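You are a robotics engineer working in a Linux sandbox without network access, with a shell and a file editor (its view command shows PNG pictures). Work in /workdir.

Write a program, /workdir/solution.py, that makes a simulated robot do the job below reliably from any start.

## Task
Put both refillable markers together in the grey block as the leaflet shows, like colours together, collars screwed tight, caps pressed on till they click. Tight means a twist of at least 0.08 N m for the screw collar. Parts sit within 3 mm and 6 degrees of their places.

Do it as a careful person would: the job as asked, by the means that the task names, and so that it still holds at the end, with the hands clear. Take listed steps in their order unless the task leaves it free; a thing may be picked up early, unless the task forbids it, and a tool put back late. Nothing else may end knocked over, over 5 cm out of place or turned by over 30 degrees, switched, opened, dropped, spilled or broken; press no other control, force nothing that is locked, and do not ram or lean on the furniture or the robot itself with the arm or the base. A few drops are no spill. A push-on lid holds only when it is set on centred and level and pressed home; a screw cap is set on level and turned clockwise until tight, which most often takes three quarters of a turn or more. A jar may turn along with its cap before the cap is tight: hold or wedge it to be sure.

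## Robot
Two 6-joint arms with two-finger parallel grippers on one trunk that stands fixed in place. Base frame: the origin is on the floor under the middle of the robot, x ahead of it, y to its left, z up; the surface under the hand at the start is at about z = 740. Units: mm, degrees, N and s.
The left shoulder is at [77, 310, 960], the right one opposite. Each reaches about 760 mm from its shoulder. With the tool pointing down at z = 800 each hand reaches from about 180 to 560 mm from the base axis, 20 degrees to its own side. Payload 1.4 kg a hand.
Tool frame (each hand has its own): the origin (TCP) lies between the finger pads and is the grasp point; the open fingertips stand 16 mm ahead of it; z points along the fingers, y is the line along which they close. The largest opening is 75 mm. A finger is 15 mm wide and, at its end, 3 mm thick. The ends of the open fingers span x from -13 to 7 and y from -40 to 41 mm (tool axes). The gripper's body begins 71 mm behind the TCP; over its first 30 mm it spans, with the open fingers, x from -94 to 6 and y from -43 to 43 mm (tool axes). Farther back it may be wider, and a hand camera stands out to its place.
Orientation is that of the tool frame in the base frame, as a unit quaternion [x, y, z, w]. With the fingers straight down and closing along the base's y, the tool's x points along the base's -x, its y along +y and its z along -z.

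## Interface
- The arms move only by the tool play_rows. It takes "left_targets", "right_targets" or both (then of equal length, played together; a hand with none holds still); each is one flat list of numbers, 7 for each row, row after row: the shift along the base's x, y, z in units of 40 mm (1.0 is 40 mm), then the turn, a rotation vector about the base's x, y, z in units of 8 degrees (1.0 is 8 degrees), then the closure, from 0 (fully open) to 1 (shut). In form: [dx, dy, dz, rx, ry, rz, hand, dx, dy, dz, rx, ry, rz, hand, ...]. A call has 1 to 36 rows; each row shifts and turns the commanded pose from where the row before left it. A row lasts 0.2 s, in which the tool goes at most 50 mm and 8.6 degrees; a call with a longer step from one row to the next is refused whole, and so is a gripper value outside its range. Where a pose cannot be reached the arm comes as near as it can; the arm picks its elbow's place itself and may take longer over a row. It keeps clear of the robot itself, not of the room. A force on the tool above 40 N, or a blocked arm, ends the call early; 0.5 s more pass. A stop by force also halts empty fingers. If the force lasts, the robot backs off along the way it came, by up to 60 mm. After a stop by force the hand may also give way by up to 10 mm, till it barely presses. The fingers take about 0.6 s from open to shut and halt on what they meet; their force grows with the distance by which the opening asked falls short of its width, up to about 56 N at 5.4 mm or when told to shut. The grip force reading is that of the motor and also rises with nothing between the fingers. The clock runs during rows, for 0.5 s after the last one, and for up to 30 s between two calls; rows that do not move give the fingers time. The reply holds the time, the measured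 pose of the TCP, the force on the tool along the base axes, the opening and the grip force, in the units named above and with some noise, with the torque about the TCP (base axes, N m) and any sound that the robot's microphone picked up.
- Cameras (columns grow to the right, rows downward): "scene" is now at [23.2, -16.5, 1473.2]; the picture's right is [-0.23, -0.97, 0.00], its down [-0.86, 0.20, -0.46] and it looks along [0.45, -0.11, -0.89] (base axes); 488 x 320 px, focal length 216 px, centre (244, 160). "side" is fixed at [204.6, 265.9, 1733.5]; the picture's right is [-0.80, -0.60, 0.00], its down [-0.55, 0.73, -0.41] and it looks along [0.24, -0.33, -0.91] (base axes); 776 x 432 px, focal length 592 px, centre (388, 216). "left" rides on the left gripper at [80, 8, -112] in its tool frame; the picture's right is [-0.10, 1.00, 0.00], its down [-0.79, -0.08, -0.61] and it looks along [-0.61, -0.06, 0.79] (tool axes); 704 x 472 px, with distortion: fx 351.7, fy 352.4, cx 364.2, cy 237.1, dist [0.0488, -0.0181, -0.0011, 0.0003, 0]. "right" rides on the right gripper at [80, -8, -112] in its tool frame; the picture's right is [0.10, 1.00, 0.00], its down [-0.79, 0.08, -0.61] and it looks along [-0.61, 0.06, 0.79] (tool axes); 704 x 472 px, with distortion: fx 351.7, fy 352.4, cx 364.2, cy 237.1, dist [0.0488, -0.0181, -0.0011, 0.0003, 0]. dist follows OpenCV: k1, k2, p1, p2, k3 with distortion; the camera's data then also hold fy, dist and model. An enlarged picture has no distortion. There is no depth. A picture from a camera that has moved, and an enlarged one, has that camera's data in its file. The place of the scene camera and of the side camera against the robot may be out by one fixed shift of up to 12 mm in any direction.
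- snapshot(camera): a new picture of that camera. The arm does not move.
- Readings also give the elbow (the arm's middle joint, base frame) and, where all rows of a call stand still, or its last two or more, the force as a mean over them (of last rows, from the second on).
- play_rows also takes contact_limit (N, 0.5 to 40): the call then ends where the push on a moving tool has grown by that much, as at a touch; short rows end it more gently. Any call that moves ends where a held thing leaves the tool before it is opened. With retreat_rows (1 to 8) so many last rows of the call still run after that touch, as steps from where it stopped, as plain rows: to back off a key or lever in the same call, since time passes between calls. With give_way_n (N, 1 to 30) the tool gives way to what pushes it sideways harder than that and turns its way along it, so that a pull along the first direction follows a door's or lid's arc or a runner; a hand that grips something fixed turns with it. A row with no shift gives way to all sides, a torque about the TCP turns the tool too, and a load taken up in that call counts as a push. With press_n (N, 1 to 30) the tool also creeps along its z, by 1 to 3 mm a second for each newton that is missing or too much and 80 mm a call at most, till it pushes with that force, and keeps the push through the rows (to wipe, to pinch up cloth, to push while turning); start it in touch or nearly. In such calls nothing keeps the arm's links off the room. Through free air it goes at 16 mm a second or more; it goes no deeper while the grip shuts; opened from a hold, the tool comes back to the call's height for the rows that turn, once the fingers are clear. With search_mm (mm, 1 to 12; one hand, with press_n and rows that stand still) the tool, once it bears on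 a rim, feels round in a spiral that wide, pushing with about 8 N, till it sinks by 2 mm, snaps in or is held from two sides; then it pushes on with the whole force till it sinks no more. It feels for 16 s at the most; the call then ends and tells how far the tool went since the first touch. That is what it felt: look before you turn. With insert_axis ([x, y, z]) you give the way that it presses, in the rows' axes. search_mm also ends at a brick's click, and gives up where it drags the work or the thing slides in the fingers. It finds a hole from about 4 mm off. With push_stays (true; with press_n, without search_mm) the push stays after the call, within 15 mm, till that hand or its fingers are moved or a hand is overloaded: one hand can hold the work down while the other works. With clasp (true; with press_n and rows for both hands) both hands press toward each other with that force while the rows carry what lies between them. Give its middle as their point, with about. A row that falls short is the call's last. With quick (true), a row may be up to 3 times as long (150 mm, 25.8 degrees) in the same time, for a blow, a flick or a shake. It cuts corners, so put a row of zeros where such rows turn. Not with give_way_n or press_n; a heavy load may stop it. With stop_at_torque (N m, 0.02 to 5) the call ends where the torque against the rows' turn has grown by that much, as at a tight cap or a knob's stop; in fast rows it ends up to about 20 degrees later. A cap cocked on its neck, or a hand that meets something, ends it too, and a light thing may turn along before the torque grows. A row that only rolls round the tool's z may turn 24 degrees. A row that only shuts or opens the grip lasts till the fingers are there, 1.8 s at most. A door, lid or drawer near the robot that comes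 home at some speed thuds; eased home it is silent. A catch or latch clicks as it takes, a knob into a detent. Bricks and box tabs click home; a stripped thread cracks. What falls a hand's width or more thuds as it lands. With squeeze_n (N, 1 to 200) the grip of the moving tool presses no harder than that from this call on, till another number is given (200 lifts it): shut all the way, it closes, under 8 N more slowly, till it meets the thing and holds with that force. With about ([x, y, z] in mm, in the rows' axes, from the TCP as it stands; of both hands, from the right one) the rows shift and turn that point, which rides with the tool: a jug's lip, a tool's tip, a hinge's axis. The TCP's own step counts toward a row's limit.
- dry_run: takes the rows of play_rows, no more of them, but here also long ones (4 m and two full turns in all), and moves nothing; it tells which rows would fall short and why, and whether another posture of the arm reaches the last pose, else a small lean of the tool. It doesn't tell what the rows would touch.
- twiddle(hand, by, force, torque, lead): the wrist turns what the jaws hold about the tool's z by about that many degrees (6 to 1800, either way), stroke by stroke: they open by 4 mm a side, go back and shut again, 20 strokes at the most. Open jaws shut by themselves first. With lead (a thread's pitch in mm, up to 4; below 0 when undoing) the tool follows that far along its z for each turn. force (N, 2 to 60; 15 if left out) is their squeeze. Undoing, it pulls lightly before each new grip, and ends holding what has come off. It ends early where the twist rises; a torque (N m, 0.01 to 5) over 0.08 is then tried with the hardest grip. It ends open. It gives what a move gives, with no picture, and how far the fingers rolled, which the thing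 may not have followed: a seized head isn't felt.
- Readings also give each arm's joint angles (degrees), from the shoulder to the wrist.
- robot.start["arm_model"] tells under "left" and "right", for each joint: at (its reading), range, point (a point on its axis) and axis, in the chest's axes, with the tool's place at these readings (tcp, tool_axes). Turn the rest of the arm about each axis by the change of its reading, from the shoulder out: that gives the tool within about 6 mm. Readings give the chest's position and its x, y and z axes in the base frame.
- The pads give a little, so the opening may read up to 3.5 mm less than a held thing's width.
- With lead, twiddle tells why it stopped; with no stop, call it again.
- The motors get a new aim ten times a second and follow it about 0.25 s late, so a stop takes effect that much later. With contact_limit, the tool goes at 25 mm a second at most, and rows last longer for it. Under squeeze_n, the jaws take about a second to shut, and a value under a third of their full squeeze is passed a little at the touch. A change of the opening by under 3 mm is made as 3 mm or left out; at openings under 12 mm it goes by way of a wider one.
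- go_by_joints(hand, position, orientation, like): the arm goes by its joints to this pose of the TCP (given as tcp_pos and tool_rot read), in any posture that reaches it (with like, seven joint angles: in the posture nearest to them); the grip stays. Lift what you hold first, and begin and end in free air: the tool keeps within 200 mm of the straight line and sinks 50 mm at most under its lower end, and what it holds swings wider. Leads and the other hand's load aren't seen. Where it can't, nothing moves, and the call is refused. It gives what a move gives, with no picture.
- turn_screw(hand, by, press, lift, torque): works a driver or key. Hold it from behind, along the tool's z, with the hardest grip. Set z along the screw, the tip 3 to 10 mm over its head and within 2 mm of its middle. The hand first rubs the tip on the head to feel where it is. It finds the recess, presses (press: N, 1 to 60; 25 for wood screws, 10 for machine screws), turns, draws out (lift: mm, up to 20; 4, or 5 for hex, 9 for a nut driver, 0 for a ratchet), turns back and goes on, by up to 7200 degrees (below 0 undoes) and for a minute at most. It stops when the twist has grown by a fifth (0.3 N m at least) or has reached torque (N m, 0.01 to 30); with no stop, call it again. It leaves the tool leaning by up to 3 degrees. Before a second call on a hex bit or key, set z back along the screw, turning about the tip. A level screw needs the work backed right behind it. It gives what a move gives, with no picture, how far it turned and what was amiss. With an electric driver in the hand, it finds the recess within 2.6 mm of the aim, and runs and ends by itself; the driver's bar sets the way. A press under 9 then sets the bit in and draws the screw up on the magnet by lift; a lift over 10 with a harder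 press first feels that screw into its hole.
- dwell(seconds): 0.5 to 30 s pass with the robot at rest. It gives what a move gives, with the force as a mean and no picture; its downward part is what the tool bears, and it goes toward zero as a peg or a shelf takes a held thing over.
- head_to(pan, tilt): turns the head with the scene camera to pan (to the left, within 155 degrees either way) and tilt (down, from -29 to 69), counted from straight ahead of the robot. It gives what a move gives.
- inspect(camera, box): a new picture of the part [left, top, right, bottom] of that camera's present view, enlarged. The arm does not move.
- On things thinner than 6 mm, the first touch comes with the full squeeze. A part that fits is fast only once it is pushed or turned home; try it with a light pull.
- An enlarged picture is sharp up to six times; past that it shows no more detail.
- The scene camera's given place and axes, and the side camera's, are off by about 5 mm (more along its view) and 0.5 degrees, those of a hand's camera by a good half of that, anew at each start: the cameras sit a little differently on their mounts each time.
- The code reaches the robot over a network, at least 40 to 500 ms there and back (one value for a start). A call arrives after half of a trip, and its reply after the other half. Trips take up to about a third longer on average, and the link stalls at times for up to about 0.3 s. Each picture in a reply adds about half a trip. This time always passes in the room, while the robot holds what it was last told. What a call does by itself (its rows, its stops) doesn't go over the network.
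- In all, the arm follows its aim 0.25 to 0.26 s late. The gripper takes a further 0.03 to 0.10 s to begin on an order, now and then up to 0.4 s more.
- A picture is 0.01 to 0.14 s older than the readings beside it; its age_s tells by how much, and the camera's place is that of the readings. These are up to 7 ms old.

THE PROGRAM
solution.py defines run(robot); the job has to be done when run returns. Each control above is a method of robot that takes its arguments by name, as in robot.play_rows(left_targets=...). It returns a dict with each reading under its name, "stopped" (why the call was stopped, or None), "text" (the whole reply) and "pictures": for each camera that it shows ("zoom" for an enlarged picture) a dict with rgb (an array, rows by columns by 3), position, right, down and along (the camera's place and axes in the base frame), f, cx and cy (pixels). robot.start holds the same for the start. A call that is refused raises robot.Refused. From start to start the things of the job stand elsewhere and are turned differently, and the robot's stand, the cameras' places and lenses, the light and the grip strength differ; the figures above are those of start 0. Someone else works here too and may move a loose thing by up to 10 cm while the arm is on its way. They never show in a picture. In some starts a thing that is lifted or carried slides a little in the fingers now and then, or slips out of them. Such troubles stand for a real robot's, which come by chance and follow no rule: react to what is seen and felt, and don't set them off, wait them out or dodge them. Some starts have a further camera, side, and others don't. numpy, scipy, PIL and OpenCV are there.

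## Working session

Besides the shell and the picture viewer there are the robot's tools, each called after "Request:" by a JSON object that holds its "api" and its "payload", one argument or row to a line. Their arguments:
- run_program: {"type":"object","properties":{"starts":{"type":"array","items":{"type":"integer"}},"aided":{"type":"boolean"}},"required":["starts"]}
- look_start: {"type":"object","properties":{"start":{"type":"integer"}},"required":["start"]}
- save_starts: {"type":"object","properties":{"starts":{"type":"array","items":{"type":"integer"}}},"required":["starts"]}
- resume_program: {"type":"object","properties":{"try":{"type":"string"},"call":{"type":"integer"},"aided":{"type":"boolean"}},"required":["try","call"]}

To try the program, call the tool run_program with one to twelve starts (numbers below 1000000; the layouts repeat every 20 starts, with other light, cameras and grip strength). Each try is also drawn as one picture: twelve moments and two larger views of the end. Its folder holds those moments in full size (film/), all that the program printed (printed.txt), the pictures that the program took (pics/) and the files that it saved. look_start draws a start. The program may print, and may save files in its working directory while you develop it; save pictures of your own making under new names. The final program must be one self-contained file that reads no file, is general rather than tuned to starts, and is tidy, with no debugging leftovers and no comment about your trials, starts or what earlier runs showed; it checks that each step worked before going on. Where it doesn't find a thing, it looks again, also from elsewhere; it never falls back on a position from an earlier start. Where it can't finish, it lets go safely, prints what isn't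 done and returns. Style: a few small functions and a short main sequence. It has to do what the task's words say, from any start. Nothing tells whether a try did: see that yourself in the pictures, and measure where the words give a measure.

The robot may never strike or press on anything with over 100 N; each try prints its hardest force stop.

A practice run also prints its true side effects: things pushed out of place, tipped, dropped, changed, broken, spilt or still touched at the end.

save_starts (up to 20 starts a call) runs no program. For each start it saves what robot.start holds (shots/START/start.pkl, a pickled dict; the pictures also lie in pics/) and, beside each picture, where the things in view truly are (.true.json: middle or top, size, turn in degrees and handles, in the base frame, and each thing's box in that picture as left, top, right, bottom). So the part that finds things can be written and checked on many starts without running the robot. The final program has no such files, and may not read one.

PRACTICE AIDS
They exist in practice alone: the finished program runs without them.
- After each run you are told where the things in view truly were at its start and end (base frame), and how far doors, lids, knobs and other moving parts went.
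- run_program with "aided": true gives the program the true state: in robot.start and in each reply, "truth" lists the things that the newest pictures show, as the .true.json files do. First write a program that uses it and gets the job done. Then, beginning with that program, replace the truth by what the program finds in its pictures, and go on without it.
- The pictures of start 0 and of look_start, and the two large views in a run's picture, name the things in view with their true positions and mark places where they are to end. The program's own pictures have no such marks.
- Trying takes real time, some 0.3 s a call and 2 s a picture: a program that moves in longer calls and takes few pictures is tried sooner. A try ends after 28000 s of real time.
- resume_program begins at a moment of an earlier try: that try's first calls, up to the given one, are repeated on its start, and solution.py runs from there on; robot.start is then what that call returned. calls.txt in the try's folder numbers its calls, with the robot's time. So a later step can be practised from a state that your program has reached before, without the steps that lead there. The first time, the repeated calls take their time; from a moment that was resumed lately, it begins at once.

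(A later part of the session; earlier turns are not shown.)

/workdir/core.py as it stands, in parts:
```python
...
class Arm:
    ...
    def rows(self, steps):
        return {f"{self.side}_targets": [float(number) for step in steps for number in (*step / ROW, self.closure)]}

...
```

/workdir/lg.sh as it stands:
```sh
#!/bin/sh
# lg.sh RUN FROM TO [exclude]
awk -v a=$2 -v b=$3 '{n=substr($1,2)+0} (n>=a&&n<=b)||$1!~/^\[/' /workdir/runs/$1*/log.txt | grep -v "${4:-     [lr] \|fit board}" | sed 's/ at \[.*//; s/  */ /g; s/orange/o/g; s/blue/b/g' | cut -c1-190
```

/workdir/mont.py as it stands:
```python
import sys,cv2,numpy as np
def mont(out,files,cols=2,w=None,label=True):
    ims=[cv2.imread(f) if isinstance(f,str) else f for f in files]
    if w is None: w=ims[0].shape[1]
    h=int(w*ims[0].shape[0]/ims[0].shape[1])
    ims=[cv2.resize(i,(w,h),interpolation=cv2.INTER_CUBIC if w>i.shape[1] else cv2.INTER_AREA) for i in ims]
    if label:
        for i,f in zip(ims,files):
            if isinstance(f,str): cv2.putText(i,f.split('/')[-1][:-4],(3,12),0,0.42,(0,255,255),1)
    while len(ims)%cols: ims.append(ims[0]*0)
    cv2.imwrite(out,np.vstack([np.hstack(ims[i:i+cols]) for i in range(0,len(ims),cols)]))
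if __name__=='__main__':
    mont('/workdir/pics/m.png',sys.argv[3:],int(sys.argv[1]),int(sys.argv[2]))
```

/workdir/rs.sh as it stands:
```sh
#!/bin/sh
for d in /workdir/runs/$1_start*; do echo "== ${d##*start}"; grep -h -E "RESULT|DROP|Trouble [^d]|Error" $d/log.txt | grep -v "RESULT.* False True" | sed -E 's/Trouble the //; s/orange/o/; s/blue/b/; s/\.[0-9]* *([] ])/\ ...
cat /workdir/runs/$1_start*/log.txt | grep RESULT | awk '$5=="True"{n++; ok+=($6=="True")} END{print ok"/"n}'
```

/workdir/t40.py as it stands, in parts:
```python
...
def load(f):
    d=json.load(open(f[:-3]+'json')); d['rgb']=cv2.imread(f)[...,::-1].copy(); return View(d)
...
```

```bash
cd /workdir && ./rs.sh 036; ./lg.sh 036_start101 41 140 '     [lr] \|fit board\|learn\| fit \| far '
```

```text
== 101
[55] DROP o barrel False [579 88 905];[82] o barrel is not where it was;[160] left arm was stopped;[172] o barrel is not where it was;[184] o barrel is not where it was;[211] o barrel is not where it was;[238] o barrel is not where it was;[265] o barrel is not where it was;[269] =False;[358] DROP b valve over [543 -47 881];[372] =True;[426] DROP b collar over [546 -45 886];[533] =True;[552] DROP b nib over [545 -45 914];[566] =True;[579] DROP b cap True [ 613 -210 881];[639] =True;
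== 104
[197] DROP b ball False [522 -97 876];[229] =True;[243] DROP o valve False [498 99 894];[342] =True;[358] DROP b valve False [532 -59 910];[374] b valve is not where it was;[397] right arm was stopped;[416] right arm was stopped;[494] =True;[511] DROP o ring True [538 204 868];[560] =True;[577] DROP b ring over [544 -46 881];[591] =True;[605] DROP o collar False [541 78 896];[733] =True;[749] DROP b collar False [ 542 -101 909];[784] b collar is not where it was;[798] b collar is not where it was;[828] right arm was stopped;[847] b collar is not where it was;[866] b collar is not where it was;[896] b collar is not where it was;[924] b collar is not where it was;[928] =False;[944] DROP o nib False [509 110 917];[990] =True;[1006] DROP o cap False [574 116 942];[1065] =True;
12/14
[42] survey o cap 0.78 [613.67 207.03 762.29] 0.00
[42] survey o collar 0.77 [541.42 132.28 762.29] 0.00
[42] survey o barrel 0.63 [616.42 132.03 762.29] 0.00
[42] survey o ring 0.97 [540.16 202.78 762.29] 0.00
[42] survey o valve 0.70 [475.41 128. 762.29] 0.00
[42] survey o ball 0.59 [477.25 228.49 765.29] 0.00
[42] survey o nib 0.46 [477.08 179. 762.29] 0.00
[42] grasp o barrel 0.00 0.00 [-0. 0. 0. 0. 0. 0.]
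[43] dry every row is in reach
[46] sight 1.00 [ 1.04 0.95 0.87 -0.14 0.18 0.17]
[48] pick o barrel [ 0.1 -0.8 -54.03]
[50] pick o barrel [-0.71 -0.18 -0.19]
[51] grip o barrel 31.2 16.2
[53] hold [ 0.15 0.06 1.2 0.3 0.04 26.32]
[55] DROP o barrel False [579.57 88.88 905.57]
[55] Trouble d
[55] saved
[60] survey o cap 0.78 [613.67 207.03 762.29] 0.00
[60] survey o collar 0.81 [542.92 132.27 762.29] 0.00
[60] survey o barrel 0.40 [712.96 151.5 768.29] 90.00
[60] survey o ring 0.97 [540.16 202.78 762.29] 0.00
[60] survey o valve 0.69 [475.41 128. 762.29] 0.00
[60] survey o ball 0.60 [477.25 228.49 765.29] 0.00
[60] survey o nib 0.47 [477.08 179. 762.29] 0.00
[61] survey o barrel 0.26 [580.2 175.65 778.29] 90.00
[62] survey o barrel 0.00 [309.22 170.41 752.29] 0.00
[63] survey o barrel 0.13 [384.86 218.54 768.29] 90.00
[64] survey o barrel 0.00 [ 544.39 -172.73 762.29] 0.00
[65] survey o barrel 0.00 [ 544.39 -172.73 762.29] 0.00
[66] survey o barrel 0.00 [ 308.06 -174.29 752.29] 0.00
[67] survey o barrel 0.00 [ 308.75 -192.96 752.29] 0.00
[68] survey o barrel 0.00 [553.59 483.87 752.29] 0.00
[69] survey o barrel 0.00 [560.89 482.92 752.29] 0.00
[70] survey o barrel 0.00 [310.28 484.69 752.29] 0.00
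[71] survey o barrel 0.00 [311.03 483.76 752.29] 0.00
[74] sight 0.98 [-0.36 0.06 0.82 -0.01 -0.03 0.08]
[76] made o barrel 0.59 [594.91 101.47 742.12] [-0.69 0.38 0.62] 0:0.06 0:0.06 0:0.06 45:0.17 60:0.28 52:0.59 90:0.19 105:0.21 120:0.36 135:0.30 150:0.22 165:0.20 180:0.29
[76] grasp o barrel 29.14 25.00 [-38.49 -1.46 -22.98 -1.92 2. 3.2 ]
[77] dry every row is in reach
[80] sight 0.97 [-0.51 -0.77 0.25 -0.02 0.1 -0.15]
[82] Trouble the o barrel is not where it was
[82] saved
[87] survey o cap 0.77 [613.67 207.03 762.29] 0.00
[87] survey o collar 0.45 [557.62 135.87 776.04] 90.00
[87] survey o barrel 0.40 [712.96 151.5 768.29] 90.00
[87] TROUBLE moved o barrel [118. 50. 26.] 90
[87] survey o ring 0.97 [540.16 202.78 762.29] 0.00
[87] survey o valve 0.69 [475.41 128. 762.29] 0.00
[87] survey o ball 0.59 [477.25 228.49 765.29] 0.00
[87] survey o nib 0.47 [477.08 179. 762.29] 0.00
[88] survey o collar 0.86 [538.43 133.79 762.29] 0.00
[91] sight 0.99 [-0.44 1.96 -1.48 -0.07 0.32 0.13]
[93] made o barrel 0.92 [635.96 136.28 785.98] [ 0.94 0.22 -0.25] 0:0.29 15:0.22 30:0.28 45:0.23 60:0.44 75:0.42 90:0.33 104:0.92 120:0.51 122:0.63 150:0.23 165:0.28 180:0.31
[93] grasp o barrel 28.69 0.00 [ 29.83 26.78 -60.2 2.18 67.11 41.58]
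[94] dry left hand would fall short: row 1 (row 1: the arm can't take that pose from this posture; short by 110.0 mm and 57.0 degrees; no clear posture reaches the last 
[94] grasp o barrel 30.05 0.00 [ 30.2 25.27 -59.17 -15.07 73.41 37.39]
[95] dry left hand would fall short: row 1 (row 1: the arm can't take that pose from this posture; short by 114.0 mm and 64.0 degrees; no clear posture reaches the last 
[95] grasp o barrel 31.28 0.00 [ 30.53 24.39 -57.77 -31.64 78.67 29.78]
[96] dry left hand would fall short: row 1 (row 1: the arm can't take that pose from this posture; short by 117.0 mm and 71.0 degrees; no clear posture reaches the last 
[96] grasp o barrel 33.13 0.00 [ 29.53 28.67 -60.57 19.45 61.34 42.63]
[97] dry left hand would fall short: row 1 (row 1: the arm can't take that pose from this posture; short by 107.0 mm and 56.0 degrees; no clear posture reaches the last 
[97] grasp o barrel 33.99 0.00 [ 33.23 26.8 -63.68 -10.85 30.75 37.85]
[98] dry left hand would fall short: row 1 (row 1: the arm can't take that pose from this posture; short by 89.0 mm and 25.0 degrees; no clear posture reaches the last p
[98] grasp o barrel 35.24 0.00 [ 33.33 24.75 -62.48 -28.25 36.81 34.91]
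[99] dry left hand would fall short: row 1 (row 1: the arm can't take that pose from this posture; short by 94.0 mm and 33.0 degrees; no clear posture reaches the last p
[99] grasp o barrel 36.03 0.00 [ 35.25 26.59 -64.27 -16.99 16.21 39.08]
[100] dry left hand would fall short: row 1 (row 1: the arm can't take that pose from this posture; short by 66.0 mm and 14.0 degrees; no clear posture reaches the last p
[100] grasp o barrel 36.40 0.00 [ 33.3 23.38 -60.87 -43.96 42.08 28.92]
[101] dry left hand would fall short: row 1 (row 1: the arm can't take that pose from this posture; short by 98.0 mm and 44.0 degrees; no clear posture reaches the last p
[101] grasp o barrel 37.17 0.00 [ 35.21 24.45 -62.98 -34.42 22.76 36.32]
[102] dry left hand would fall short: row 1 (row 1: the arm can't take that pose from this posture; short by 77.0 mm and 25.0 degrees; no clear posture reaches the last p
[102] grasp o barrel 38.28 0.00 [ 35. 23. -61.3 -49.79 28.48 30.5 ]
[103] dry left hand would fall short: row 1 (row 1: the arm can't take that pose from this posture; short by 86.0 mm and 36.0 degrees; no clear posture reaches the last p
[103] grasp o barrel 38.59 0.00 [ 33. 29.3 -64.09 7.67 25.55 37.2 ]
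[104] dry left hand would fall short: row 1 (row 1: the arm can't take that pose from this posture; short by 82.0 mm and 21.0 degrees; no clear posture reaches the last p
[104] grasp o barrel 38.69 0.00 [ -2.98 0.32 -49.46 2.18 67.11 41.58]
[105] dry left hand would fall short: row 1 (row 1: the arm can't take that pose from this posture; short by 83.0 mm and 56.0 degrees; no clear posture reaches the last p
[105] grasp o barrel 38.69 0.00 [ 52.84 45.33 -67.74 2.18 67.11 41.58]
[106] dry left hand would fall short: row 1 (row 1: the arm can't take that pose from this posture; short by 135.0 mm and 59.0 degrees; no clear posture reaches the last 
[106] grasp o barrel 38.98 0.00 [ 37.25 24.13 -62.82 -42.27 9.26 38.79]
[107] dry left hand would fall short: row 1 (row 1: the arm is stretched; short by 37.0 mm and 13.0 degrees; no clear posture reaches the last pose from here; it does wit
[107] grasp o barrel 40.04 0.00 [ 36.81 22.71 -61.13 -57.02 15.59 32.67]
[108] dry left hand would fall short: row 1 (row 1: the arm is stretched; short by 60.0 mm and 26.0 degrees; no clear posture reaches the last pose from here; it does wit
[108] grasp o barrel 40.05 0.00 [ -2.61 -1.19 -48.42 -15.07 73.41 37.39]
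[109] dry left hand would fall short: row 1 (row 1: the arm can't take that pose from this posture; short by 86.0 mm and 63.0 degrees; no clear posture reaches the last p
[109] grasp o barrel 40.05 0.00 [ 53.21 43.82 -66.7 -15.07 73.41 37.39]
[110] dry left hand would fall short: row 1 (row 1: the arm can't take that pose from this posture; short by 136.0 mm and 64.0 degrees; no clear posture reaches the last 
[110] grasp o barrel 40.74 0.00 [ 35.04 29.26 -64.79 2.24 10.62 37.81]
[111] dry left hand would fall short: row 1 (row 1: the arm is stretched; short by 55.0 mm and 8.0 degrees; no clear posture reaches the last pose from here; it does with
[111] grasp o barrel 41.28 0.00 [ -2.28 -2.07 -47.02 -31.64 78.67 29.78]
[112] dry left hand would fall short: row 1 (row 1: the arm can't take that pose from this posture; short by 88.0 mm and 69.0 degrees; no clear posture reaches the last p
[112] grasp o barrel 42.57 0.00 [ 32.69 31.83 -63.52 26.5 22.81 33.25]
[113] dry left hand would fall short: row 1 (row 1: the arm can't take that pose from this posture; short by 81.0 mm and 24.0 degrees; no clear posture reaches the last p
[113] grasp o barrel 42.83 0.00 [ 37.36 28.95 -64.89 -5.54 -4.68 40.68]
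[114] dry every row is in reach
[117] sight 0.00 [-0. 0. 0. 0. 0. -0.]
[119] pick o barrel [ 2.45 3.97 -46.41]
[121] pick o barrel [-1.06 0.66 0.93]
[122] grip o barrel 30.8 17.2
[124] hold [ -7.02 0.18 5. 18.96 106.11 11.54]
[124] down o barrel 107.52 90.00 -218
[129] sight 0.94 [-0.92 -1.51 0.88 -0.13 -0.34 0.19]
[131] sight 0.72 [-0.26 -1.05 1.22 -0.13 -0.09 0.03]
[138] sight 0.84 [-0.92 -1.51 -0.52 -0.11 -0.26 0.07]
[140] made o barrel 0.92 [291. 288.22 769.43] [ 0.95 -0.3 -0. ] 0:0.37 15:0.31 30:0.24 45:0.28 60:0.28 75:0.40 90:0.92 106:0.59 114:0.63 135:0.30 150:0.23 165:0.23 180:0.22
[140] grasp o barrel 23.63 0.00 [ 40.84 -3.58 -47.83 -0.34 69.93 -6.4 ]
```

```bash
cd /workdir && ./lg.sh 036_start101 138 270 'fit board\|learn\| fit \| far \|survey o \(cap\|coll\|ring\|valve\|ball\|nib\)\|saved\|dry every' | cut -c1-170
```

```text
[138] sight 0.84 [-0.92 -1.51 -0.52 -0.11 -0.26 0.07]
[140] made o barrel 0.92 [291. 288.22 769.43] [ 0.95 -0.3 -0. ] 0:0.37 15:0.31 30:0.24 45:0.28 60:0.28 75:0.40 90:0.92 106:0.59 114:0.63 135:0.30 150:0.23 165:0.23 180:0.
[140] grasp o barrel 23.63 0.00 [ 40.84 -3.58 -47.83 -0.34 69.93 -6.4 ]
[142] l 1 [ 0.1 -0.3 1.1 -0. 0. 0. ] t 170.70 F [0.1, -0.2, -2.0] M [-0.01, -0.08, 0.02] op 48.40 0.10 
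[143] l 15 [ 17.5 -4.6 -17.3 21.9 84.3 -4.6] t 174.60 F [-3.6, 0.2, 1.4] M [-0.08, -0.05, 0.0] op 48.40 0.00 
[144] sight 0.00 [ 0. 0. 0. -0. 0. 0.]
[145] l 8 [-0. 0. -2.6 0. 0. 0. ] t 177.30 F [-3.9, 0.3, 1.3] M [-0.06, -0.08, 0.04] op 48.40 0.10 
[146] pick o barrel [ 33.14 3.68 -12.13]
[147] l 10 [ 0.2 0.7 -35.8 0.2 0. -0.3] t 180.40 F [0.8, 0.5, 6.7] M [-0.04, -0.69, 0.04] op 48.40 0.60 
[148] pick o barrel [ 0.38 -3.03 -4.07]
[149] l 8 [-2.4 -1. -1.1 -0.4 0.4 0.2] t 183.20 F [1.7, 0.7, 8.3] M [-0.01, -0.74, -0.05] op 48.40 0.10 
[150] pick o barrel [ 0.09 -3.22 -3.77]
[151] l 8 [-1.9 -1.3 -0.7 -0.2 0.5 0.1] t 185.90 F [6.7, -0.8, 10.6] M [-0.15, -1.42, 0.08] op 48.40 0.00 
[152] pick o barrel [-0.34 -2.47 -3.62]
[153] l 8 [-2.2 -0.6 -0.6 -0.4 0.6 -0. ] t 188.80 F [5.4, 0.9, 14.0] M [-0.12, -1.59, 0.05] op 48.40 0.10 
[154] pick o barrel [ 1.14 -2.56 -3.86]
[155] l 2 [0. 0. 0. 0. 0. 0.] {'squeeze_n': 20} t 191.50 F [5.2, 0.1, 11.6] M [-0.02, -1.29, 0.18] op 31.60 16.20 
[155] grip o barrel 31.6 16.2
[156] l 4 [ 1.5 4.5 16.2 1.4 -0.5 -0.3] t 193.00 F [3.2, -0.2, -2.6] M [0.04, -0.01, 0.01] op 31.60 16.30 
[157] hold [ 0.01 0.04 1.59 0.37 20.72 1.35]
[157] down o barrel 20.72 0.00 -190
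[158] l 2 [-4.5 -2.9 41.5 -1.1 1.1 0.3] t 194.60 F [1.8, -0.3, -1.5] M [0.02, -0.07, 0.01] op 31.60 16.70 
[159] l 1 [ 5. 2.1 5.2 1. -1.1 -0.2] t 195.50 F [0.2, 0.4, -1.3] M [0.0, 0.01, 0.0] op 31.60 16.20 
[160] l 16 [ 13. -214.2 19.5 -49.9 -79.5 -20.8] t 198.40 F [0.0, 1.2, -1.9] M [-0.04, -0.06, -0.02] op 19.60 0.00 stopped in row 10 (left hand): the held thing left the t
[160] Trouble the left arm was stopped
[161] l 3 [0. 0. 0. 0. 0. 0.] t 199.70 F [0.2, 0.5, 0.7] M [0.0, 0.02, 0.0] op 0.00 19.40 
[162] l 2 [0. 0. 0. 0. 0. 0.] {'squeeze_n': 20} t 201.30 F [0.4, 1.1, 0.8] M [0.02, 0.01, -0.02] op 48.40 0.00 
[163] l 1 [-0.1 0.3 18.6 -0. -0. -0. ] t 202.20 F [-0.3, 0.3, -1.2] M [-0.01, -0.02, -0.02] op 48.40 0.00 
[164] l 9 [-21.1 192.2 96.5 2.8 -17.9 39.4] t 204.80 F [-0.5, -0.1, -1.4] M [0.06, -0.04, -0.03] op 48.40 0.00 
[165] survey o cap 0.81 [613.67 207.03 762.29] 0.00
[165] survey o collar 0.81 [541.42 132.28 762.29] 0.00
[165] survey o barrel 0.28 [592.64 198.11 762.29] 0.00
[165] survey o ring 0.98 [540.16 202.78 762.29] 0.00
[165] survey o valve 0.69 [475.41 128. 762.29] 0.00
[165] survey o ball 0.67 [477.25 228.49 765.29] 0.00
[165] survey o nib 0.45 [477.07 177.5 762.29] 0.00
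[166] survey o barrel 0.24 [457.57 177.56 762.29] 0.00
[167] survey o barrel 0.60 [317.13 183.19 768.29] 90.00
[167] TROUBLE moved o barrel [-0. 26. 16.] 90
[168] l 1 [-0.3 -0.7 -0.8 0.2 -0. 0.2] t 209.10 F [0.7, 0.2, -0.1] M [0.0, 0.0, -0.02] op 48.40 0.00 
[169] l 8 [ -32.2 -136.6 -115.6 -0.4 -0. -36.6] t 211.50 F [0.4, -1.3, -0.3] M [0.01, -0.05, 0.08] op 48.40 0.00 
[170] sight 0.90 [ 0.14 -0.12 0.35 -0.03 -0.02 0.02]
[172] made o barrel 0.47 [386.2 127.4 768.29] [-0.81 0.59 0. ] 0:0.28 15:0.38 30:0.27 45:0.25 60:0.27 75:0.26 90:0.47 105:0.40 120:0.35 135:0.36 150:0.21 165:0.24 180:0.1
[172] Trouble the o barrel is not where it was
[173] l 3 [0. 0. 0. 0. 0. 0.] t 219.10 F [0.0, 0.3, 1.0] M [-0.01, 0.06, -0.01] op 48.40 0.10 
[174] l 2 [0. 0. 0. 0. 0. 0.] {'squeeze_n': 20} t 220.20 F [-0.8, -0.2, 0.9] M [0.02, 0.04, -0.01] op 48.40 0.10 
[175] l 1 [-0.7 1.1 0.4 0.1 0.1 0.2] t 221.20 F [-0.5, 0.5, 0.3] M [-0.05, 0.0, 0.0] op 48.40 0.10 
[176] l 8 [ 33.1 136.1 115.8 0.2 0. 36.2] t 223.60 F [0.6, 0.5, -1.5] M [-0.03, -0.03, -0.03] op 48.40 0.10 
[177] survey o cap 0.81 [613.67 207.03 762.29] 0.00
[177] survey o collar 0.80 [541.42 132.28 762.29] 0.00
[177] survey o barrel 0.28 [592.64 198.11 762.29] 0.00
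[177] survey o ring 0.98 [540.16 202.78 762.29] 0.00
[177] survey o valve 0.69 [475.41 128. 762.29] 0.00
[177] survey o ball 0.69 [477.25 228.49 765.29] 0.00
[177] survey o nib 0.45 [477.07 177.5 762.29] 0.00
[178] survey o barrel 0.24 [459.07 177.56 762.29] 0.00
[179] survey o barrel 0.60 [317.13 183.19 768.29] 90.00
[180] l 1 [ 0.4 -0.1 -0.6 0.3 -0.4 -0.2] t 228.00 F [-0.1, 0.6, -0.7] M [-0.01, -0.01, -0.02] op 48.40 0.10 
[181] l 10 [ -14.5 -117. -118.2 0.9 1.2 -56.2] t 230.80 F [-1.7, 0.3, 2.0] M [0.07, 0.02, 0.07] op 48.40 0.00 
[182] sight 0.96 [-0.4 0.62 -1.77 -0.13 0.09 0.07]
[184] made o barrel 0.53 [306.88 203.11 803.17] [ 0.58 -0.64 -0.5 ] 0:0.06 0:0.06 0:0.06 45:0.16 60:0.27 75:0.42 90:0.34 105:0.46 120:0.53 135:0.37 150:0.45 165:0.19 180:
[184] Trouble the o barrel is not where it was
[185] l 3 [0. 0. 0. 0. 0. 0.] t 238.20 F [-1.3, 0.6, 1.8] M [0.02, 0.0, 0.08] op 48.40 0.00 
[186] l 2 [0. 0. 0. 0. 0. 0.] {'squeeze_n': 20} t 239.30 F [-0.3, 0.2, 0.2] M [0.03, 0.01, 0.01] op 48.40 0.00 
[187] l 1 [ 0.1 2.1 1.6 -0. -0.2 0.2] t 240.20 F [0.2, -0.3, -1.7] M [-0.01, -0.02, 0.0] op 48.40 0.00 
[188] l 10 [ 14.3 114.9 118. -1. -0.7 56.2] t 243.00 F [0.7, -1.5, -2.1] M [0.0, -0.04, 0.0] op 48.40 0.00 
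[189] survey o cap 0.81 [613.67 207.03 762.29] 0.00
[189] survey o collar 0.81 [541.42 132.28 762.29] 0.00
[189] survey o barrel 0.29 [592.64 198.11 762.29] 0.00
[189] survey o ring 0.98 [540.16 202.78 762.29] 0.00
[189] survey o valve 0.70 [475.41 128. 762.29] 0.00
[189] survey o ball 0.68 [477.25 228.49 765.29] 0.00
[189] survey o nib 0.45 [475.57 177.5 762.29] 0.00
[190] survey o barrel 0.26 [457.58 179.06 762.29] 0.00
[191] survey o barrel 0.20 [312.76 168.37 752.29] 0.00
[192] survey o barrel 0.12 [389.58 215.3 768.29] 90.00
[193] survey o barrel 0.00 [ 544.39 -172.73 762.29] 0.00
[194] survey o barrel 0.00 [ 544.39 -172.73 762.29] 0.00
[195] survey o barrel 0.00 [ 308.06 -174.29 752.29] 0.00
[196] survey o barrel 0.00 [ 308.76 -193.19 752.29] 0.00
[197] survey o barrel 0.00 [553.59 483.87 752.29] 0.00
[198] survey o barrel 0.00 [560.98 482.89 752.29] 0.00
[199] survey o barrel 0.00 [310.28 484.69 752.29] 0.00
[200] survey o barrel 0.00 [311.04 483.74 752.29] 0.00
[201] l 1 [-0.5 0.2 -0.8 0.2 -0.3 -0.1] t 253.20 F [1.2, 0.4, 0.1] M [-0.03, 0.04, -0.04] op 48.40 0.00 
[202] l 8 [ -45.5 -164. -115.1 -2.1 -0.2 -16.5] t 255.60 F [-1.0, 1.5, 0.4] M [0.01, -0.04, -0.06] op 48.40 0.10 
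[203] sight 0.86 [-0.09 -2.08 0.8 -0.21 -0.12 -0.13]
[205] made o barrel 0.63 [293.97 186.82 794.88] [ 0.78 -0.36 -0.51] 0:0.34 15:0.44 30:0.29 45:0.34 60:0.34 75:0.44 90:0.37 105:0.36 121:0.63 135:0.36 150:0.24 165:0.25 18
[205] grasp o barrel 28.94 0.00 [ 33.41 7.39 -72.47 0.54 69.82 10.32]
[207] l 1 [ 0.3 0. 3.1 0.3 -0.1 0.1] t 264.10 F [0.2, 0.8, -0.9] M [-0.03, -0.03, -0.03] op 48.40 0.10 
[208] l 12 [ 56.4 -7.9 -17. 32.6 63.6 -6.9] t 267.30 F [-3.0, 1.2, 1.2] M [0.0, -0.07, 0.05] op 48.40 0.00 
[209] sight 0.76 [ 6.26 -1.63 -0.34 0.69 -0.77 -0.64]
[210] l 8 [-0. 0. -1. 0. 0. 0.] t 269.00 F [-2.4, 0.7, 0.2] M [0.01, -0.03, 0.05] op 48.40 0.00 
[211] Trouble the o barrel is not where it was
[212] l 3 [0. 0. 0. 0. 0. 0.] t 271.00 F [-2.2, 1.7, 0.0] M [-0.03, -0.01, 0.01] op 48.40 0.10 
[213] l 2 [0. 0. 0. 0. 0. 0.] {'squeeze_n': 20} t 272.10 F [-1.6, 2.0, 0.4] M [0.02, -0.03, -0.02] op 48.40 0.00 
[214] l 1 [-0.1 0.3 1.3 -0.2 -0.4 0.1] t 273.00 F [2.9, -1.8, -1.6] M [0.0, 0.02, 0.0] op 48.40 0.00 
[215] l 13 [-10.8 171.8 128.8 -21.1 -66.7 20.8] t 276.40 F [-0.7, -1.3, -0.4] M [-0.01, 0.04, 0.05] op 48.40 0.10 
[216] survey o cap 0.81 [613.67 207.03 762.29] 0.00
[216] survey o collar 0.80 [541.42 132.28 762.29] 0.00
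[216] survey o barrel 0.28 [592.64 198.11 762.29] 0.00
[216] survey o ring 0.98 [540.16 202.78 762.29] 0.00
[216] survey o valve 0.69 [475.41 128. 762.29] 0.00
[216] survey o ball 0.70 [477.25 228.49 765.29] 0.00
[216] survey o nib 0.44 [477.07 177.5 762.29] 0.00
[217] survey o barrel 0.22 [574.63 195.84 778.29] 90.00
[218] survey o barrel 0.20 [309.71 165.34 752.29] 0.00
[219] survey o barrel 0.15 [370.63 137.94 768.29] 90.00
[220] survey o barrel 0.00 [ 544.39 -172.73 762.29] 0.00
[221] survey o barrel 0.00 [ 544.39 -172.73 762.29] 0.00
[222] survey o barrel 0.00 [ 308.06 -174.29 752.29] 0.00
[223] survey o barrel 0.00 [ 308.72 -192.94 752.29] 0.00
[224] survey o barrel 0.00 [553.59 483.87 752.29] 0.00
[225] survey o barrel 0.00 [560.82 482.82 752.29] 0.00
[226] survey o barrel 0.00 [310.28 484.69 752.29] 0.00
[227] survey o barrel 0.00 [311. 483.66 752.29] 0.00
[228] l 1 [-1.3 1.3 0.8 0.5 0.4 0.2] t 286.70 F [0.2, -0.5, 0.0] M [-0.01, 0.0, 0.02] op 48.40 0.20 
[229] l 8 [ -54.2 -122.9 -113.7 -0.7 -0.2 -35.8] t 289.10 F [-0.1, 0.3, 2.5] M [0.0, 0.03, -0.02] op 48.40 0.00 
[230] sight 0.86 [ 0.41 0.85 -0.13 -0.01 -0.03 -0.02]
[232] made o barrel 0.76 [278.91 217.9 812.54] [ 0.59 -0.55 -0.59] 0:0.06 15:0.25 30:0.31 45:0.35 60:0.19 75:0.40 90:0.38 105:0.37 120:0.44 127:0.76 150:0.51 165:0.28 180
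[232] grasp o barrel 29.94 0.00 [ 30.56 -7.82 -76.52 -0.57 69.81 -10.84]
[234] l 1 [-0. 1.3 16.9 0.3 -0. 0.3] t 297.40 F [-0.6, -0.8, -2.6] M [0.01, -0.03, 0.05] op 48.40 0.00 
[235] l 12 [ 42.8 -30.8 -16.6 37.6 59.9 -6.6] t 300.60 F [-3.4, 2.8, 0.9] M [-0.04, -0.03, -0.03] op 48.40 0.10 
[236] sight 0.00 [ 0. 0. 0. -0. -0. -0.]
[237] l 8 [-0. 0. -1. 0. 0. 0.] t 303.50 F [-1.2, 0.2, -0.7] M [0.02, 0.03, 0.01] op 48.40 0.10 
[238] Trouble the o barrel is not where it was
[239] l 3 [0. 0. 0. 0. 0. 0.] t 305.40 F [-1.1, 1.1, -0.8] M [0.0, 0.01, 0.0] op 48.40 0.00 
[240] l 2 [0. 0. 0. 0. 0. 0.] {'squeeze_n': 20} t 306.50 F [-0.3, 0.4, -0.1] M [-0.01, -0.01, 0.01] op 48.40 0.00 
[241] l 1 [-0.5 0.4 0.6 0.1 0.1 -0.2] t 307.40 F [1.8, 0.0, 0.4] M [0.0, 0.02, -0.02] op 48.40 0.10 
[242] l 14 [ 13.7 149.7 112.6 -18.6 -69.9 37.7] t 311.00 F [2.0, 0.6, 2.0] M [0.01, 0.07, 0.07] op 48.40 0.20 
[243] survey o cap 0.81 [613.67 207.03 762.29] 0.00
[243] survey o collar 0.81 [541.42 132.28 762.29] 0.00
[243] survey o barrel 0.29 [591.15 199.61 762.29] 0.00
[243] survey o ring 0.98 [540.16 202.78 762.29] 0.00
[243] survey o valve 0.69 [475.41 128. 762.29] 0.00
[243] survey o ball 0.66 [477.25 228.49 765.29] 0.00
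[243] survey o nib 0.47 [477.08 179. 762.29] 0.00
[244] survey o barrel 0.22 [460.57 177.55 762.29] 0.00
[245] survey o barrel 0.25 [431.5 205.99 752.29] 0.00
[246] survey o barrel 0.12 [392.62 212.22 768.29] 90.00
[247] survey o barrel 0.00 [ 544.39 -172.73 762.29] 0.00
[248] survey o barrel 0.00 [ 544.39 -172.73 762.29] 0.00
[249] survey o barrel 0.00 [ 308.06 -174.29 752.29] 0.00
[250] survey o barrel 0.00 [ 308.73 -192.99 752.29] 0.00
[251] survey o barrel 0.00 [553.59 483.87 752.29] 0.00
[252] survey o barrel 0.00 [560.86 482.85 752.29] 0.00
[253] survey o barrel 0.00 [310.28 484.69 752.29] 0.00
[254] survey o barrel 0.00 [311.01 483.69 752.29] 0.00
[255] l 1 [-1. -0. 0.6 0.3 0.1 -0.2] t 321.80 F [1.4, -1.0, -0.7] M [0.0, 0.0, 0.02] op 48.40 0.10 
[256] l 7 [ -79.5 -100.1 -96.8 -0.3 -0. -33.2] t 324.10 F [0.2, 0.2, 2.0] M [0.02, 0.01, -0.03] op 48.40 0.20 
[257] sight 0.93 [ 0.65 0.74 -0.16 0.01 -0.07 0. ]
[259] made o barrel 0.57 [267.61 214.52 800.79] [ 0.7 -0.51 -0.51] 0:0.43 15:0.36 30:0.39 45:0.40 60:0.34 75:0.39 90:0.47 105:0.48 120:0.57 130:0.56 150:0.52 165:0.31 180
[259] grasp o barrel 31.67 0.00 [ 34.38 -0.81 -71.76 17.7 70.75 -1.81]
[261] l 1 [0.3 2. 1.8 0.2 0. 0.3] t 332.10 F [-0.2, -1.4, -2.3] M [-0.01, -0.06, 0.03] op 48.40 0.00 
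[262] l 13 [ 59.2 -58.1 -28.6 52.9 50.8 -0.8] t 335.50 F [-2.3, 1.9, 0.3] M [-0.09, -0.02, -0.01] op 48.40 0.10 
[263] sight 0.90 [-0.67 0.31 -0.27 -0.2 0.12 0.09]
[264] l 8 [ 0.4 -0.2 -0.5 0.1 -0.1 -0.1] t 338.20 F [1.3, -1.6, -1.5] M [0.01, 0.03, 0.0] op 48.40 0.10 
[265] Trouble the o barrel is not where it was
[266] l 3 [0. 0. 0. 0. 0. 0.] t 340.10 F [1.8, -2.2, -1.9] M [0.03, 0.01, -0.03] op 48.40 0.10 
[267] l 2 [0. 0. 0. 0. 0. 0.] {'squeeze_n': 20} t 341.30 F [1.6, -1.1, 0.3] M [0.02, 0.03, -0.04] op 48.40 0.10 
[268] l 1 [-0.5 1.4 0.8 0. 0.1 0.1] t 342.30 F [3.0, -2.7, -1.0] M [0.02, 0.04, -0.01] op 48.40 0.10 
[269] l 14 [ 21.4 153.8 122.6 -37. -64.4 29.5] t 345.90 F [2.8, -0.4, 1.9] M [0.01, 0.03, 0.06] op 48.40 0.10 
[269] RESULT o barrel True False 41 269
[270] survey b cap 0.86 [ 613.76 -212.47 762.29] 0.00
[270] survey b collar 0.82 [ 542.01 -138.73 762.29] 0.00
[270] survey b barrel 0.60 [ 614.01 -137.47 762.29] 0.00
[270] survey b ring 0.97 [ 538.78 -207.71 762.29] 0.00
[270] survey b valve 0.65 [ 474.53 -132.5 762.29] 0.00
[270] survey b ball 0.61 [ 475.69 -234.5 765.29] 0.00
[270] survey b nib 0.57 [ 475.86 -183.5 762.29] 0.00
[270] grasp b barrel 0.00 0.00 [ 0. 0. 0. 0. 0. -0.]
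```

```bash
cd /workdir && cat ov.py tr.py; python3 tr.py 036_start101 130 270 barrel
```

```text
import sys,glob,os
from mont import mont
d=glob.glob(f'/workdir/runs/{sys.argv[1]}*')[0];cols,w=int(sys.argv[2]),int(sys.argv[3]);fs=[]
for a in sys.argv[4:]:
    if ':' in a: d=glob.glob(f'/workdir/runs/{a[:-1]}*')[0];continue
    lo,hi=(a.split('-')*2)[:2];fs+=[f for n in range(int(lo),int(hi)+1) if os.path.exists(f:=f'{d}/o{n:03d}.jpg')]
mont('/workdir/pics/m.png',fs,cols,w)
import sys,glob,pickle,numpy as np
d=glob.glob(f'runs/{sys.argv[1]}*')[0]; R=pickle.load(open(d+'/rows.pkl','rb'))
a,b=int(sys.argv[2]),int(sys.argv[3]); last={}
for n,h,k,r in R:
    if h=='truth' and a<=n<=b:
        for t in r:
            if sys.argv[4] in t['name']:
                v=(tuple(np.round(t['centre'])),round(t.get('tilt',0)))
                if v not in last: print(n,t['name'],np.round(t['centre'],1),'yaw',t.get('yaw'),'tilt',t.get('tilt'))
                last[v]=1
130 marker barrel [322. 273. 781.] yaw -107.0 tilt 89
130 marker barrel [ 610. -135.  792.] yaw -90.0 tilt 0
132 marker barrel [323. 272. 759.] yaw -108.0 tilt 93
133 marker barrel [324. 277. 756.] yaw -107.0 tilt 90
155 marker barrel [325. 283. 756.] yaw -108.0 tilt 90
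156 marker barrel [317. 279. 765.] yaw -108.0 tilt 91
158 marker barrel [313. 277. 806.] yaw -107.0 tilt 92
159 marker barrel [317. 277. 811.] yaw -108.0 tilt 91
160 marker barrel [344. 157. 756.] yaw -129.0 tilt 90
```

```bash
cd /workdir && cat > md.py <<'E'
"""md.py RUN n n ... : show the wide and close pictures of make_out dumps"""
import sys,glob,pickle,cv2,numpy as np
d=glob.glob(f'/workdir/runs/{sys.argv[1]}*')[0]; rows=[]
for a in sys.argv[2:]:
    if ':' in a: d=glob.glob(f'/workdir/runs/{a[:-1]}*')[0]; continue
    m=pickle.load(open(f'{d}/made{a}.pkl','rb'))
    r=np.hstack([cv2.resize(m[k]['rgb'][...,::-1],(420,282),interpolation=cv2.INTER_AREA) for k in('wide','close')]); cv2.putText(r,a,(5,20),0,.6,(0,0,255),2); rows.append(r)
if len(rows)%2: rows.append(0*rows[0])
cv2.imwrite('/workdir/pics/m.png',np.vstack([np.hstack(rows[i:i+2]) for i in range(0,len(rows),2)]))
E
python3 md.py 036_start101 76 93 140 172 184 205 232 259
```

```text
(no output)
```

View /workdir/pics/m.png

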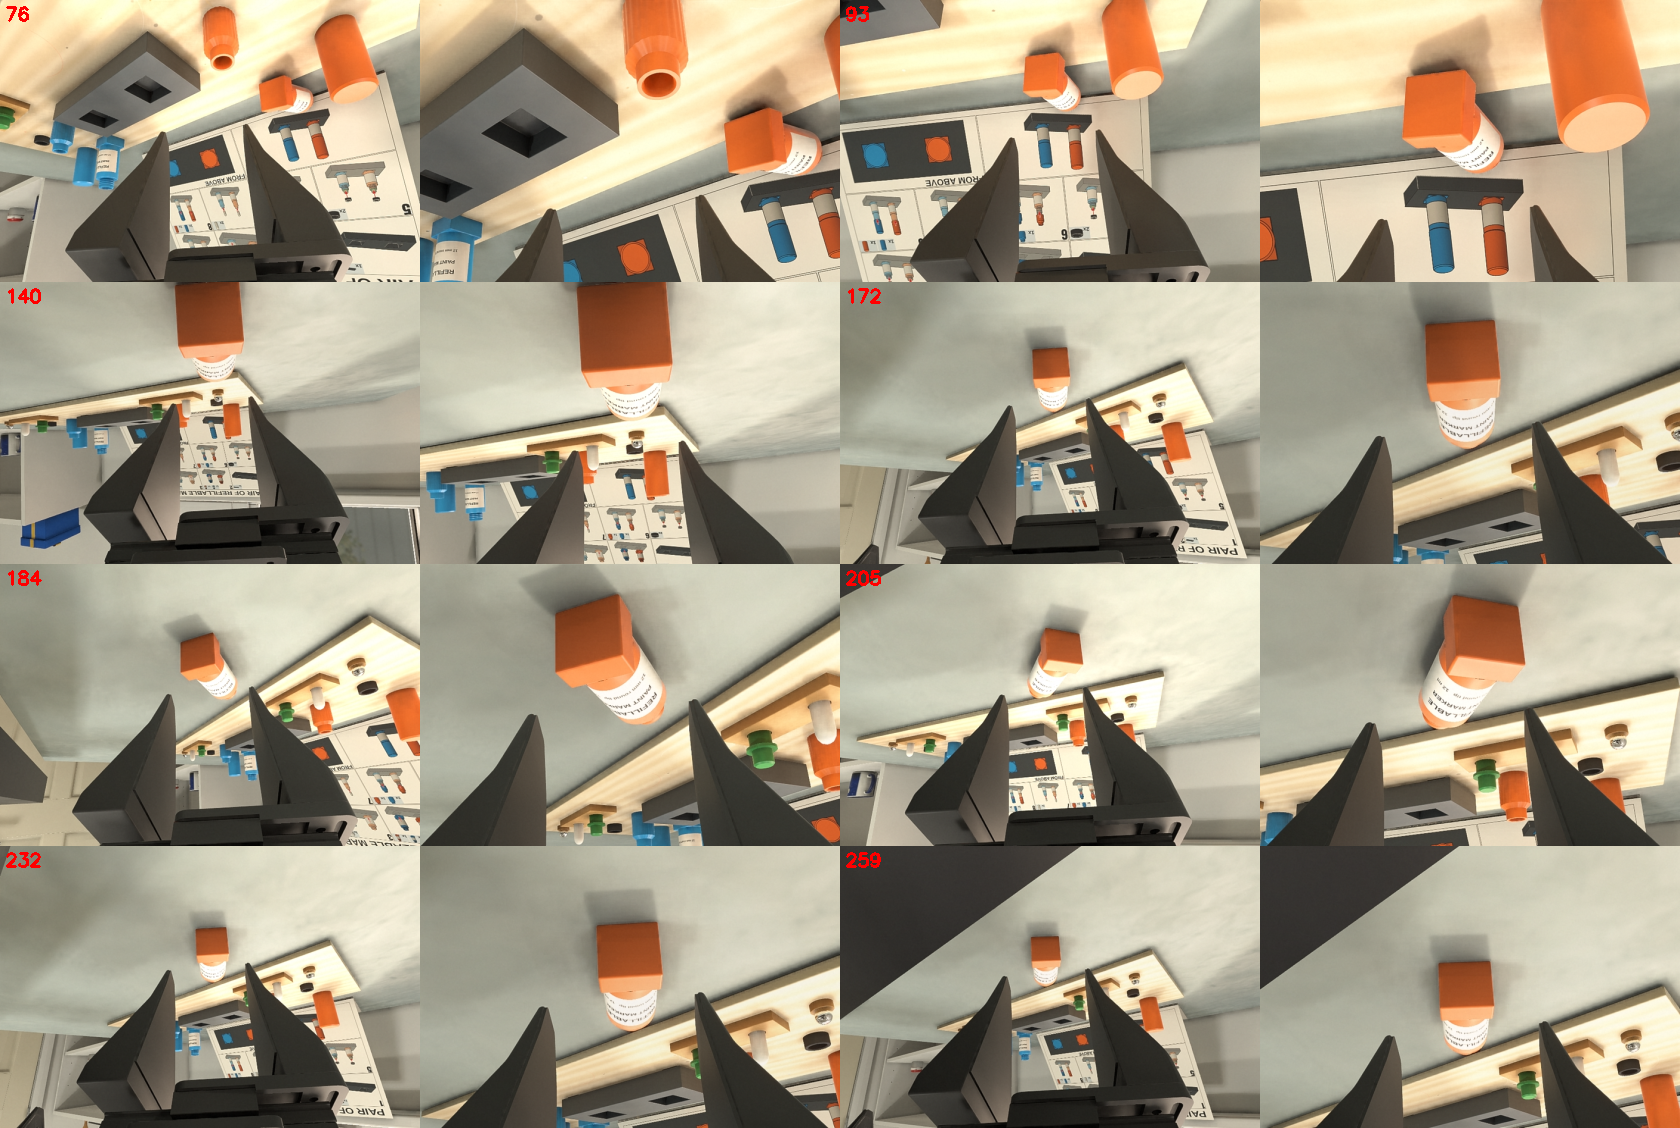

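```bash
cd /workdir && cat > lq.sh <<'E'
#!/bin/sh
# lq.sh RUN FROM TO noun : compact log
/workdir/lg.sh $1 $2 $3 'fit board\|learn\| fit \| far \|saved\|dry \|sight' | awk -v n=$4 '($2=="survey"&&($4!=n||$5<0.3)){next} ($2=="l"||$2=="r"){if($0!~/stopped/)next} $2=="grasp"{g=$0;next} {if(g){print g;g=""} if($2=="made")sub(/ 0:.*/,"");print}' | sed -E 's/(\.[0-9])[0-9]([] ])/\1\2/g' | cut -c1-175
E
chmod +x lq.sh; ./lq.sh 036_start104 749 928 collar; python3 tr.py 036_start104 749 928 collar; python3 md.py 036_start104 $(ls runs/036_start104/ | grep made | sed 's/made//; s/.pkl//' | awk '$1>749&&$1<928' | head -8)
```

```text
[749] DROP b collar False [ 542.6 -101.6 909.4]
[749] Trouble d
[754] survey b collar 0.6 [ 544.9 -132.6 777.8] 90.00
[754] TROUBLE moved b collar [ 3. -31. 14.] 90
[759] made b collar 0.8 [ 544.5 -132.4 778.7] [-0.5 0.8 -0.0]
[759] grasp b collar 34.2 0.0 [ 2.3 17.6 -15.6 -47.7 1.5 79.3]
[765] pick b collar [ 17.0 18.3 -27.1]
[767] pick b collar [ 0.4 2.8 -1.4]
[769] pick b collar [ 0.3 3.2 -1.2]
[770] grip b collar 26.5 22.0
[772] hold [-10.1 0.0 1.5 15.2 56.6 27.5]
[772] down b collar 57.9 90.0 -218
[784] made b collar 0.0 [ 325.2 -279.4 754.1] [0. 0. 1.]
[784] Trouble the b collar is not where it was
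[791] survey b collar 0.6 [ 304.2 -282.8 767.8] 90.00
[791] TROUBLE moved b collar [-1. 2. 14.] 90
[798] made b collar 0.5 [ 310.6 -278.0 774.9 ] [ 0.9 0. -0.2]
[798] Trouble the b collar is not where it was
[805] survey b collar 0.5 [ 305.2 -284.8 767.8] 90.00
[810] made b collar 0.9 [ 303.6 -284.5 769.5] [ 0.9 0.2 -0.0]
[810] grasp b collar 23.5 0.0 [ 14.8 0.2 -12.6 0.0 70. 1.2]
[816] pick b collar [ 32.1 1.1 -11.4 ]
[818] pick b collar [ 1.3 2.1 -3.2]
[820] pick b collar [ 1.4 1.4 -2.9]
[822] pick b collar [ 1.4 1.1 -2.6]
[823] grip b collar 26.5 22.4
[825] hold [-1.4 0.0 -5.8 -0.4 20.7 -1.7]
[825] down b collar 20.7 0.0 -190
[828] r 16 [ 20.6 201.3 -7.6 48.2 -80.5 25.8] t 1287.7 F [-1.7, -0.8, -0.2] M [0.02, -0.06, 0.0] op 10.3 0.2 stopped in row 8 (right hand): the held thing left the tool; the c
[828] Trouble the right arm was stopped
[835] survey b collar 0.5 [ 354.0 -108.3 767.8] 90.00
[835] TROUBLE moved b collar [33. 73. 14.] 90
[840] made b collar 0.7 [ 364.0 -102.2 769.7] [ 0.8 0.5 -0.0]
[841] grasp b collar 30.6 0.0 [ 17.4 -2.4 -17.5 2.1 31.9 -7.6]
[847] Trouble the b collar is not where it was
[854] survey b collar 0.5 [388.7 -87.0 767.8] 90.00
[854] TROUBLE moved b collar [25. 15. -2.] 90
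[859] made b collar 0.7 [ 364.5 -102.4 771.5] [ 0.7 0.5 -0.1]
[860] grasp b collar 33.8 0.0 [ 19.1 -1.8 -20.1 2.6 16.9 -6.1 ]
[866] Trouble the b collar is not where it was
[873] survey b collar 0.3 [373.6 -88.5 754.1] 0.00
[887] made b collar 0.6 [ 363.5 -102.0 768.5] [ 0.8 0.5 -0.0]
[888] grasp b collar 32.7 0.0 [ 17.5 -0.7 -15.8 19.7 32.9 -2.7]
[894] pick b collar [ 11.0 -8.4 -34.6]
[896] Trouble the b collar is not where it was
[901] survey b collar 0.3 [ 603.5 -229.1 777.8] 90.00
[903] survey b collar 0.3 [387.2 -88.5 767.8] 90.00
[917] made b collar 0.7 [ 363.7 -101.7 768.3] [ 0.8 0.5 -0.0]
[918] grasp b collar 33.5 0.0 [ 17.5 -4.5 -16.1 -15.3 30.4 -12.4]
[924] Trouble the b collar is not where it was
[928] RESULT b collar True False 733 928
749 screw collar [540.  45. 850.] yaw -99.0 tilt 0
749 screw collar [ 529. -112.  764.] yaw -146.0 tilt 90
770 screw collar [ 530. -112.  763.] yaw -147.0 tilt 90
771 screw collar [ 527. -113.  773.] yaw -147.0 tilt 90
773 screw collar [ 527. -113.  897.] yaw -147.0 tilt 90
774 screw collar [ 320. -274.  900.] yaw -79.0 tilt 89
776 screw collar [ 320. -274.  776.] yaw -80.0 tilt 89
778 screw collar [ 320. -274.  753.] yaw -77.0 tilt 90
823 screw collar [ 320. -274.  754.] yaw -76.0 tilt 90
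824 screw collar [ 315. -274.  764.] yaw -72.0 tilt 91
826 screw collar [ 311. -274.  804.] yaw -69.0 tilt 92
827 screw collar [ 314. -274.  809.] yaw -72.0 tilt 91
828 screw collar [ 399. -143.  754.] yaw -56.0 tilt 90
829 screw collar [367. -94. 754.] yaw 124.0 tilt 90
830 screw collar [366. -94. 754.] yaw 124.0 tilt 90
```

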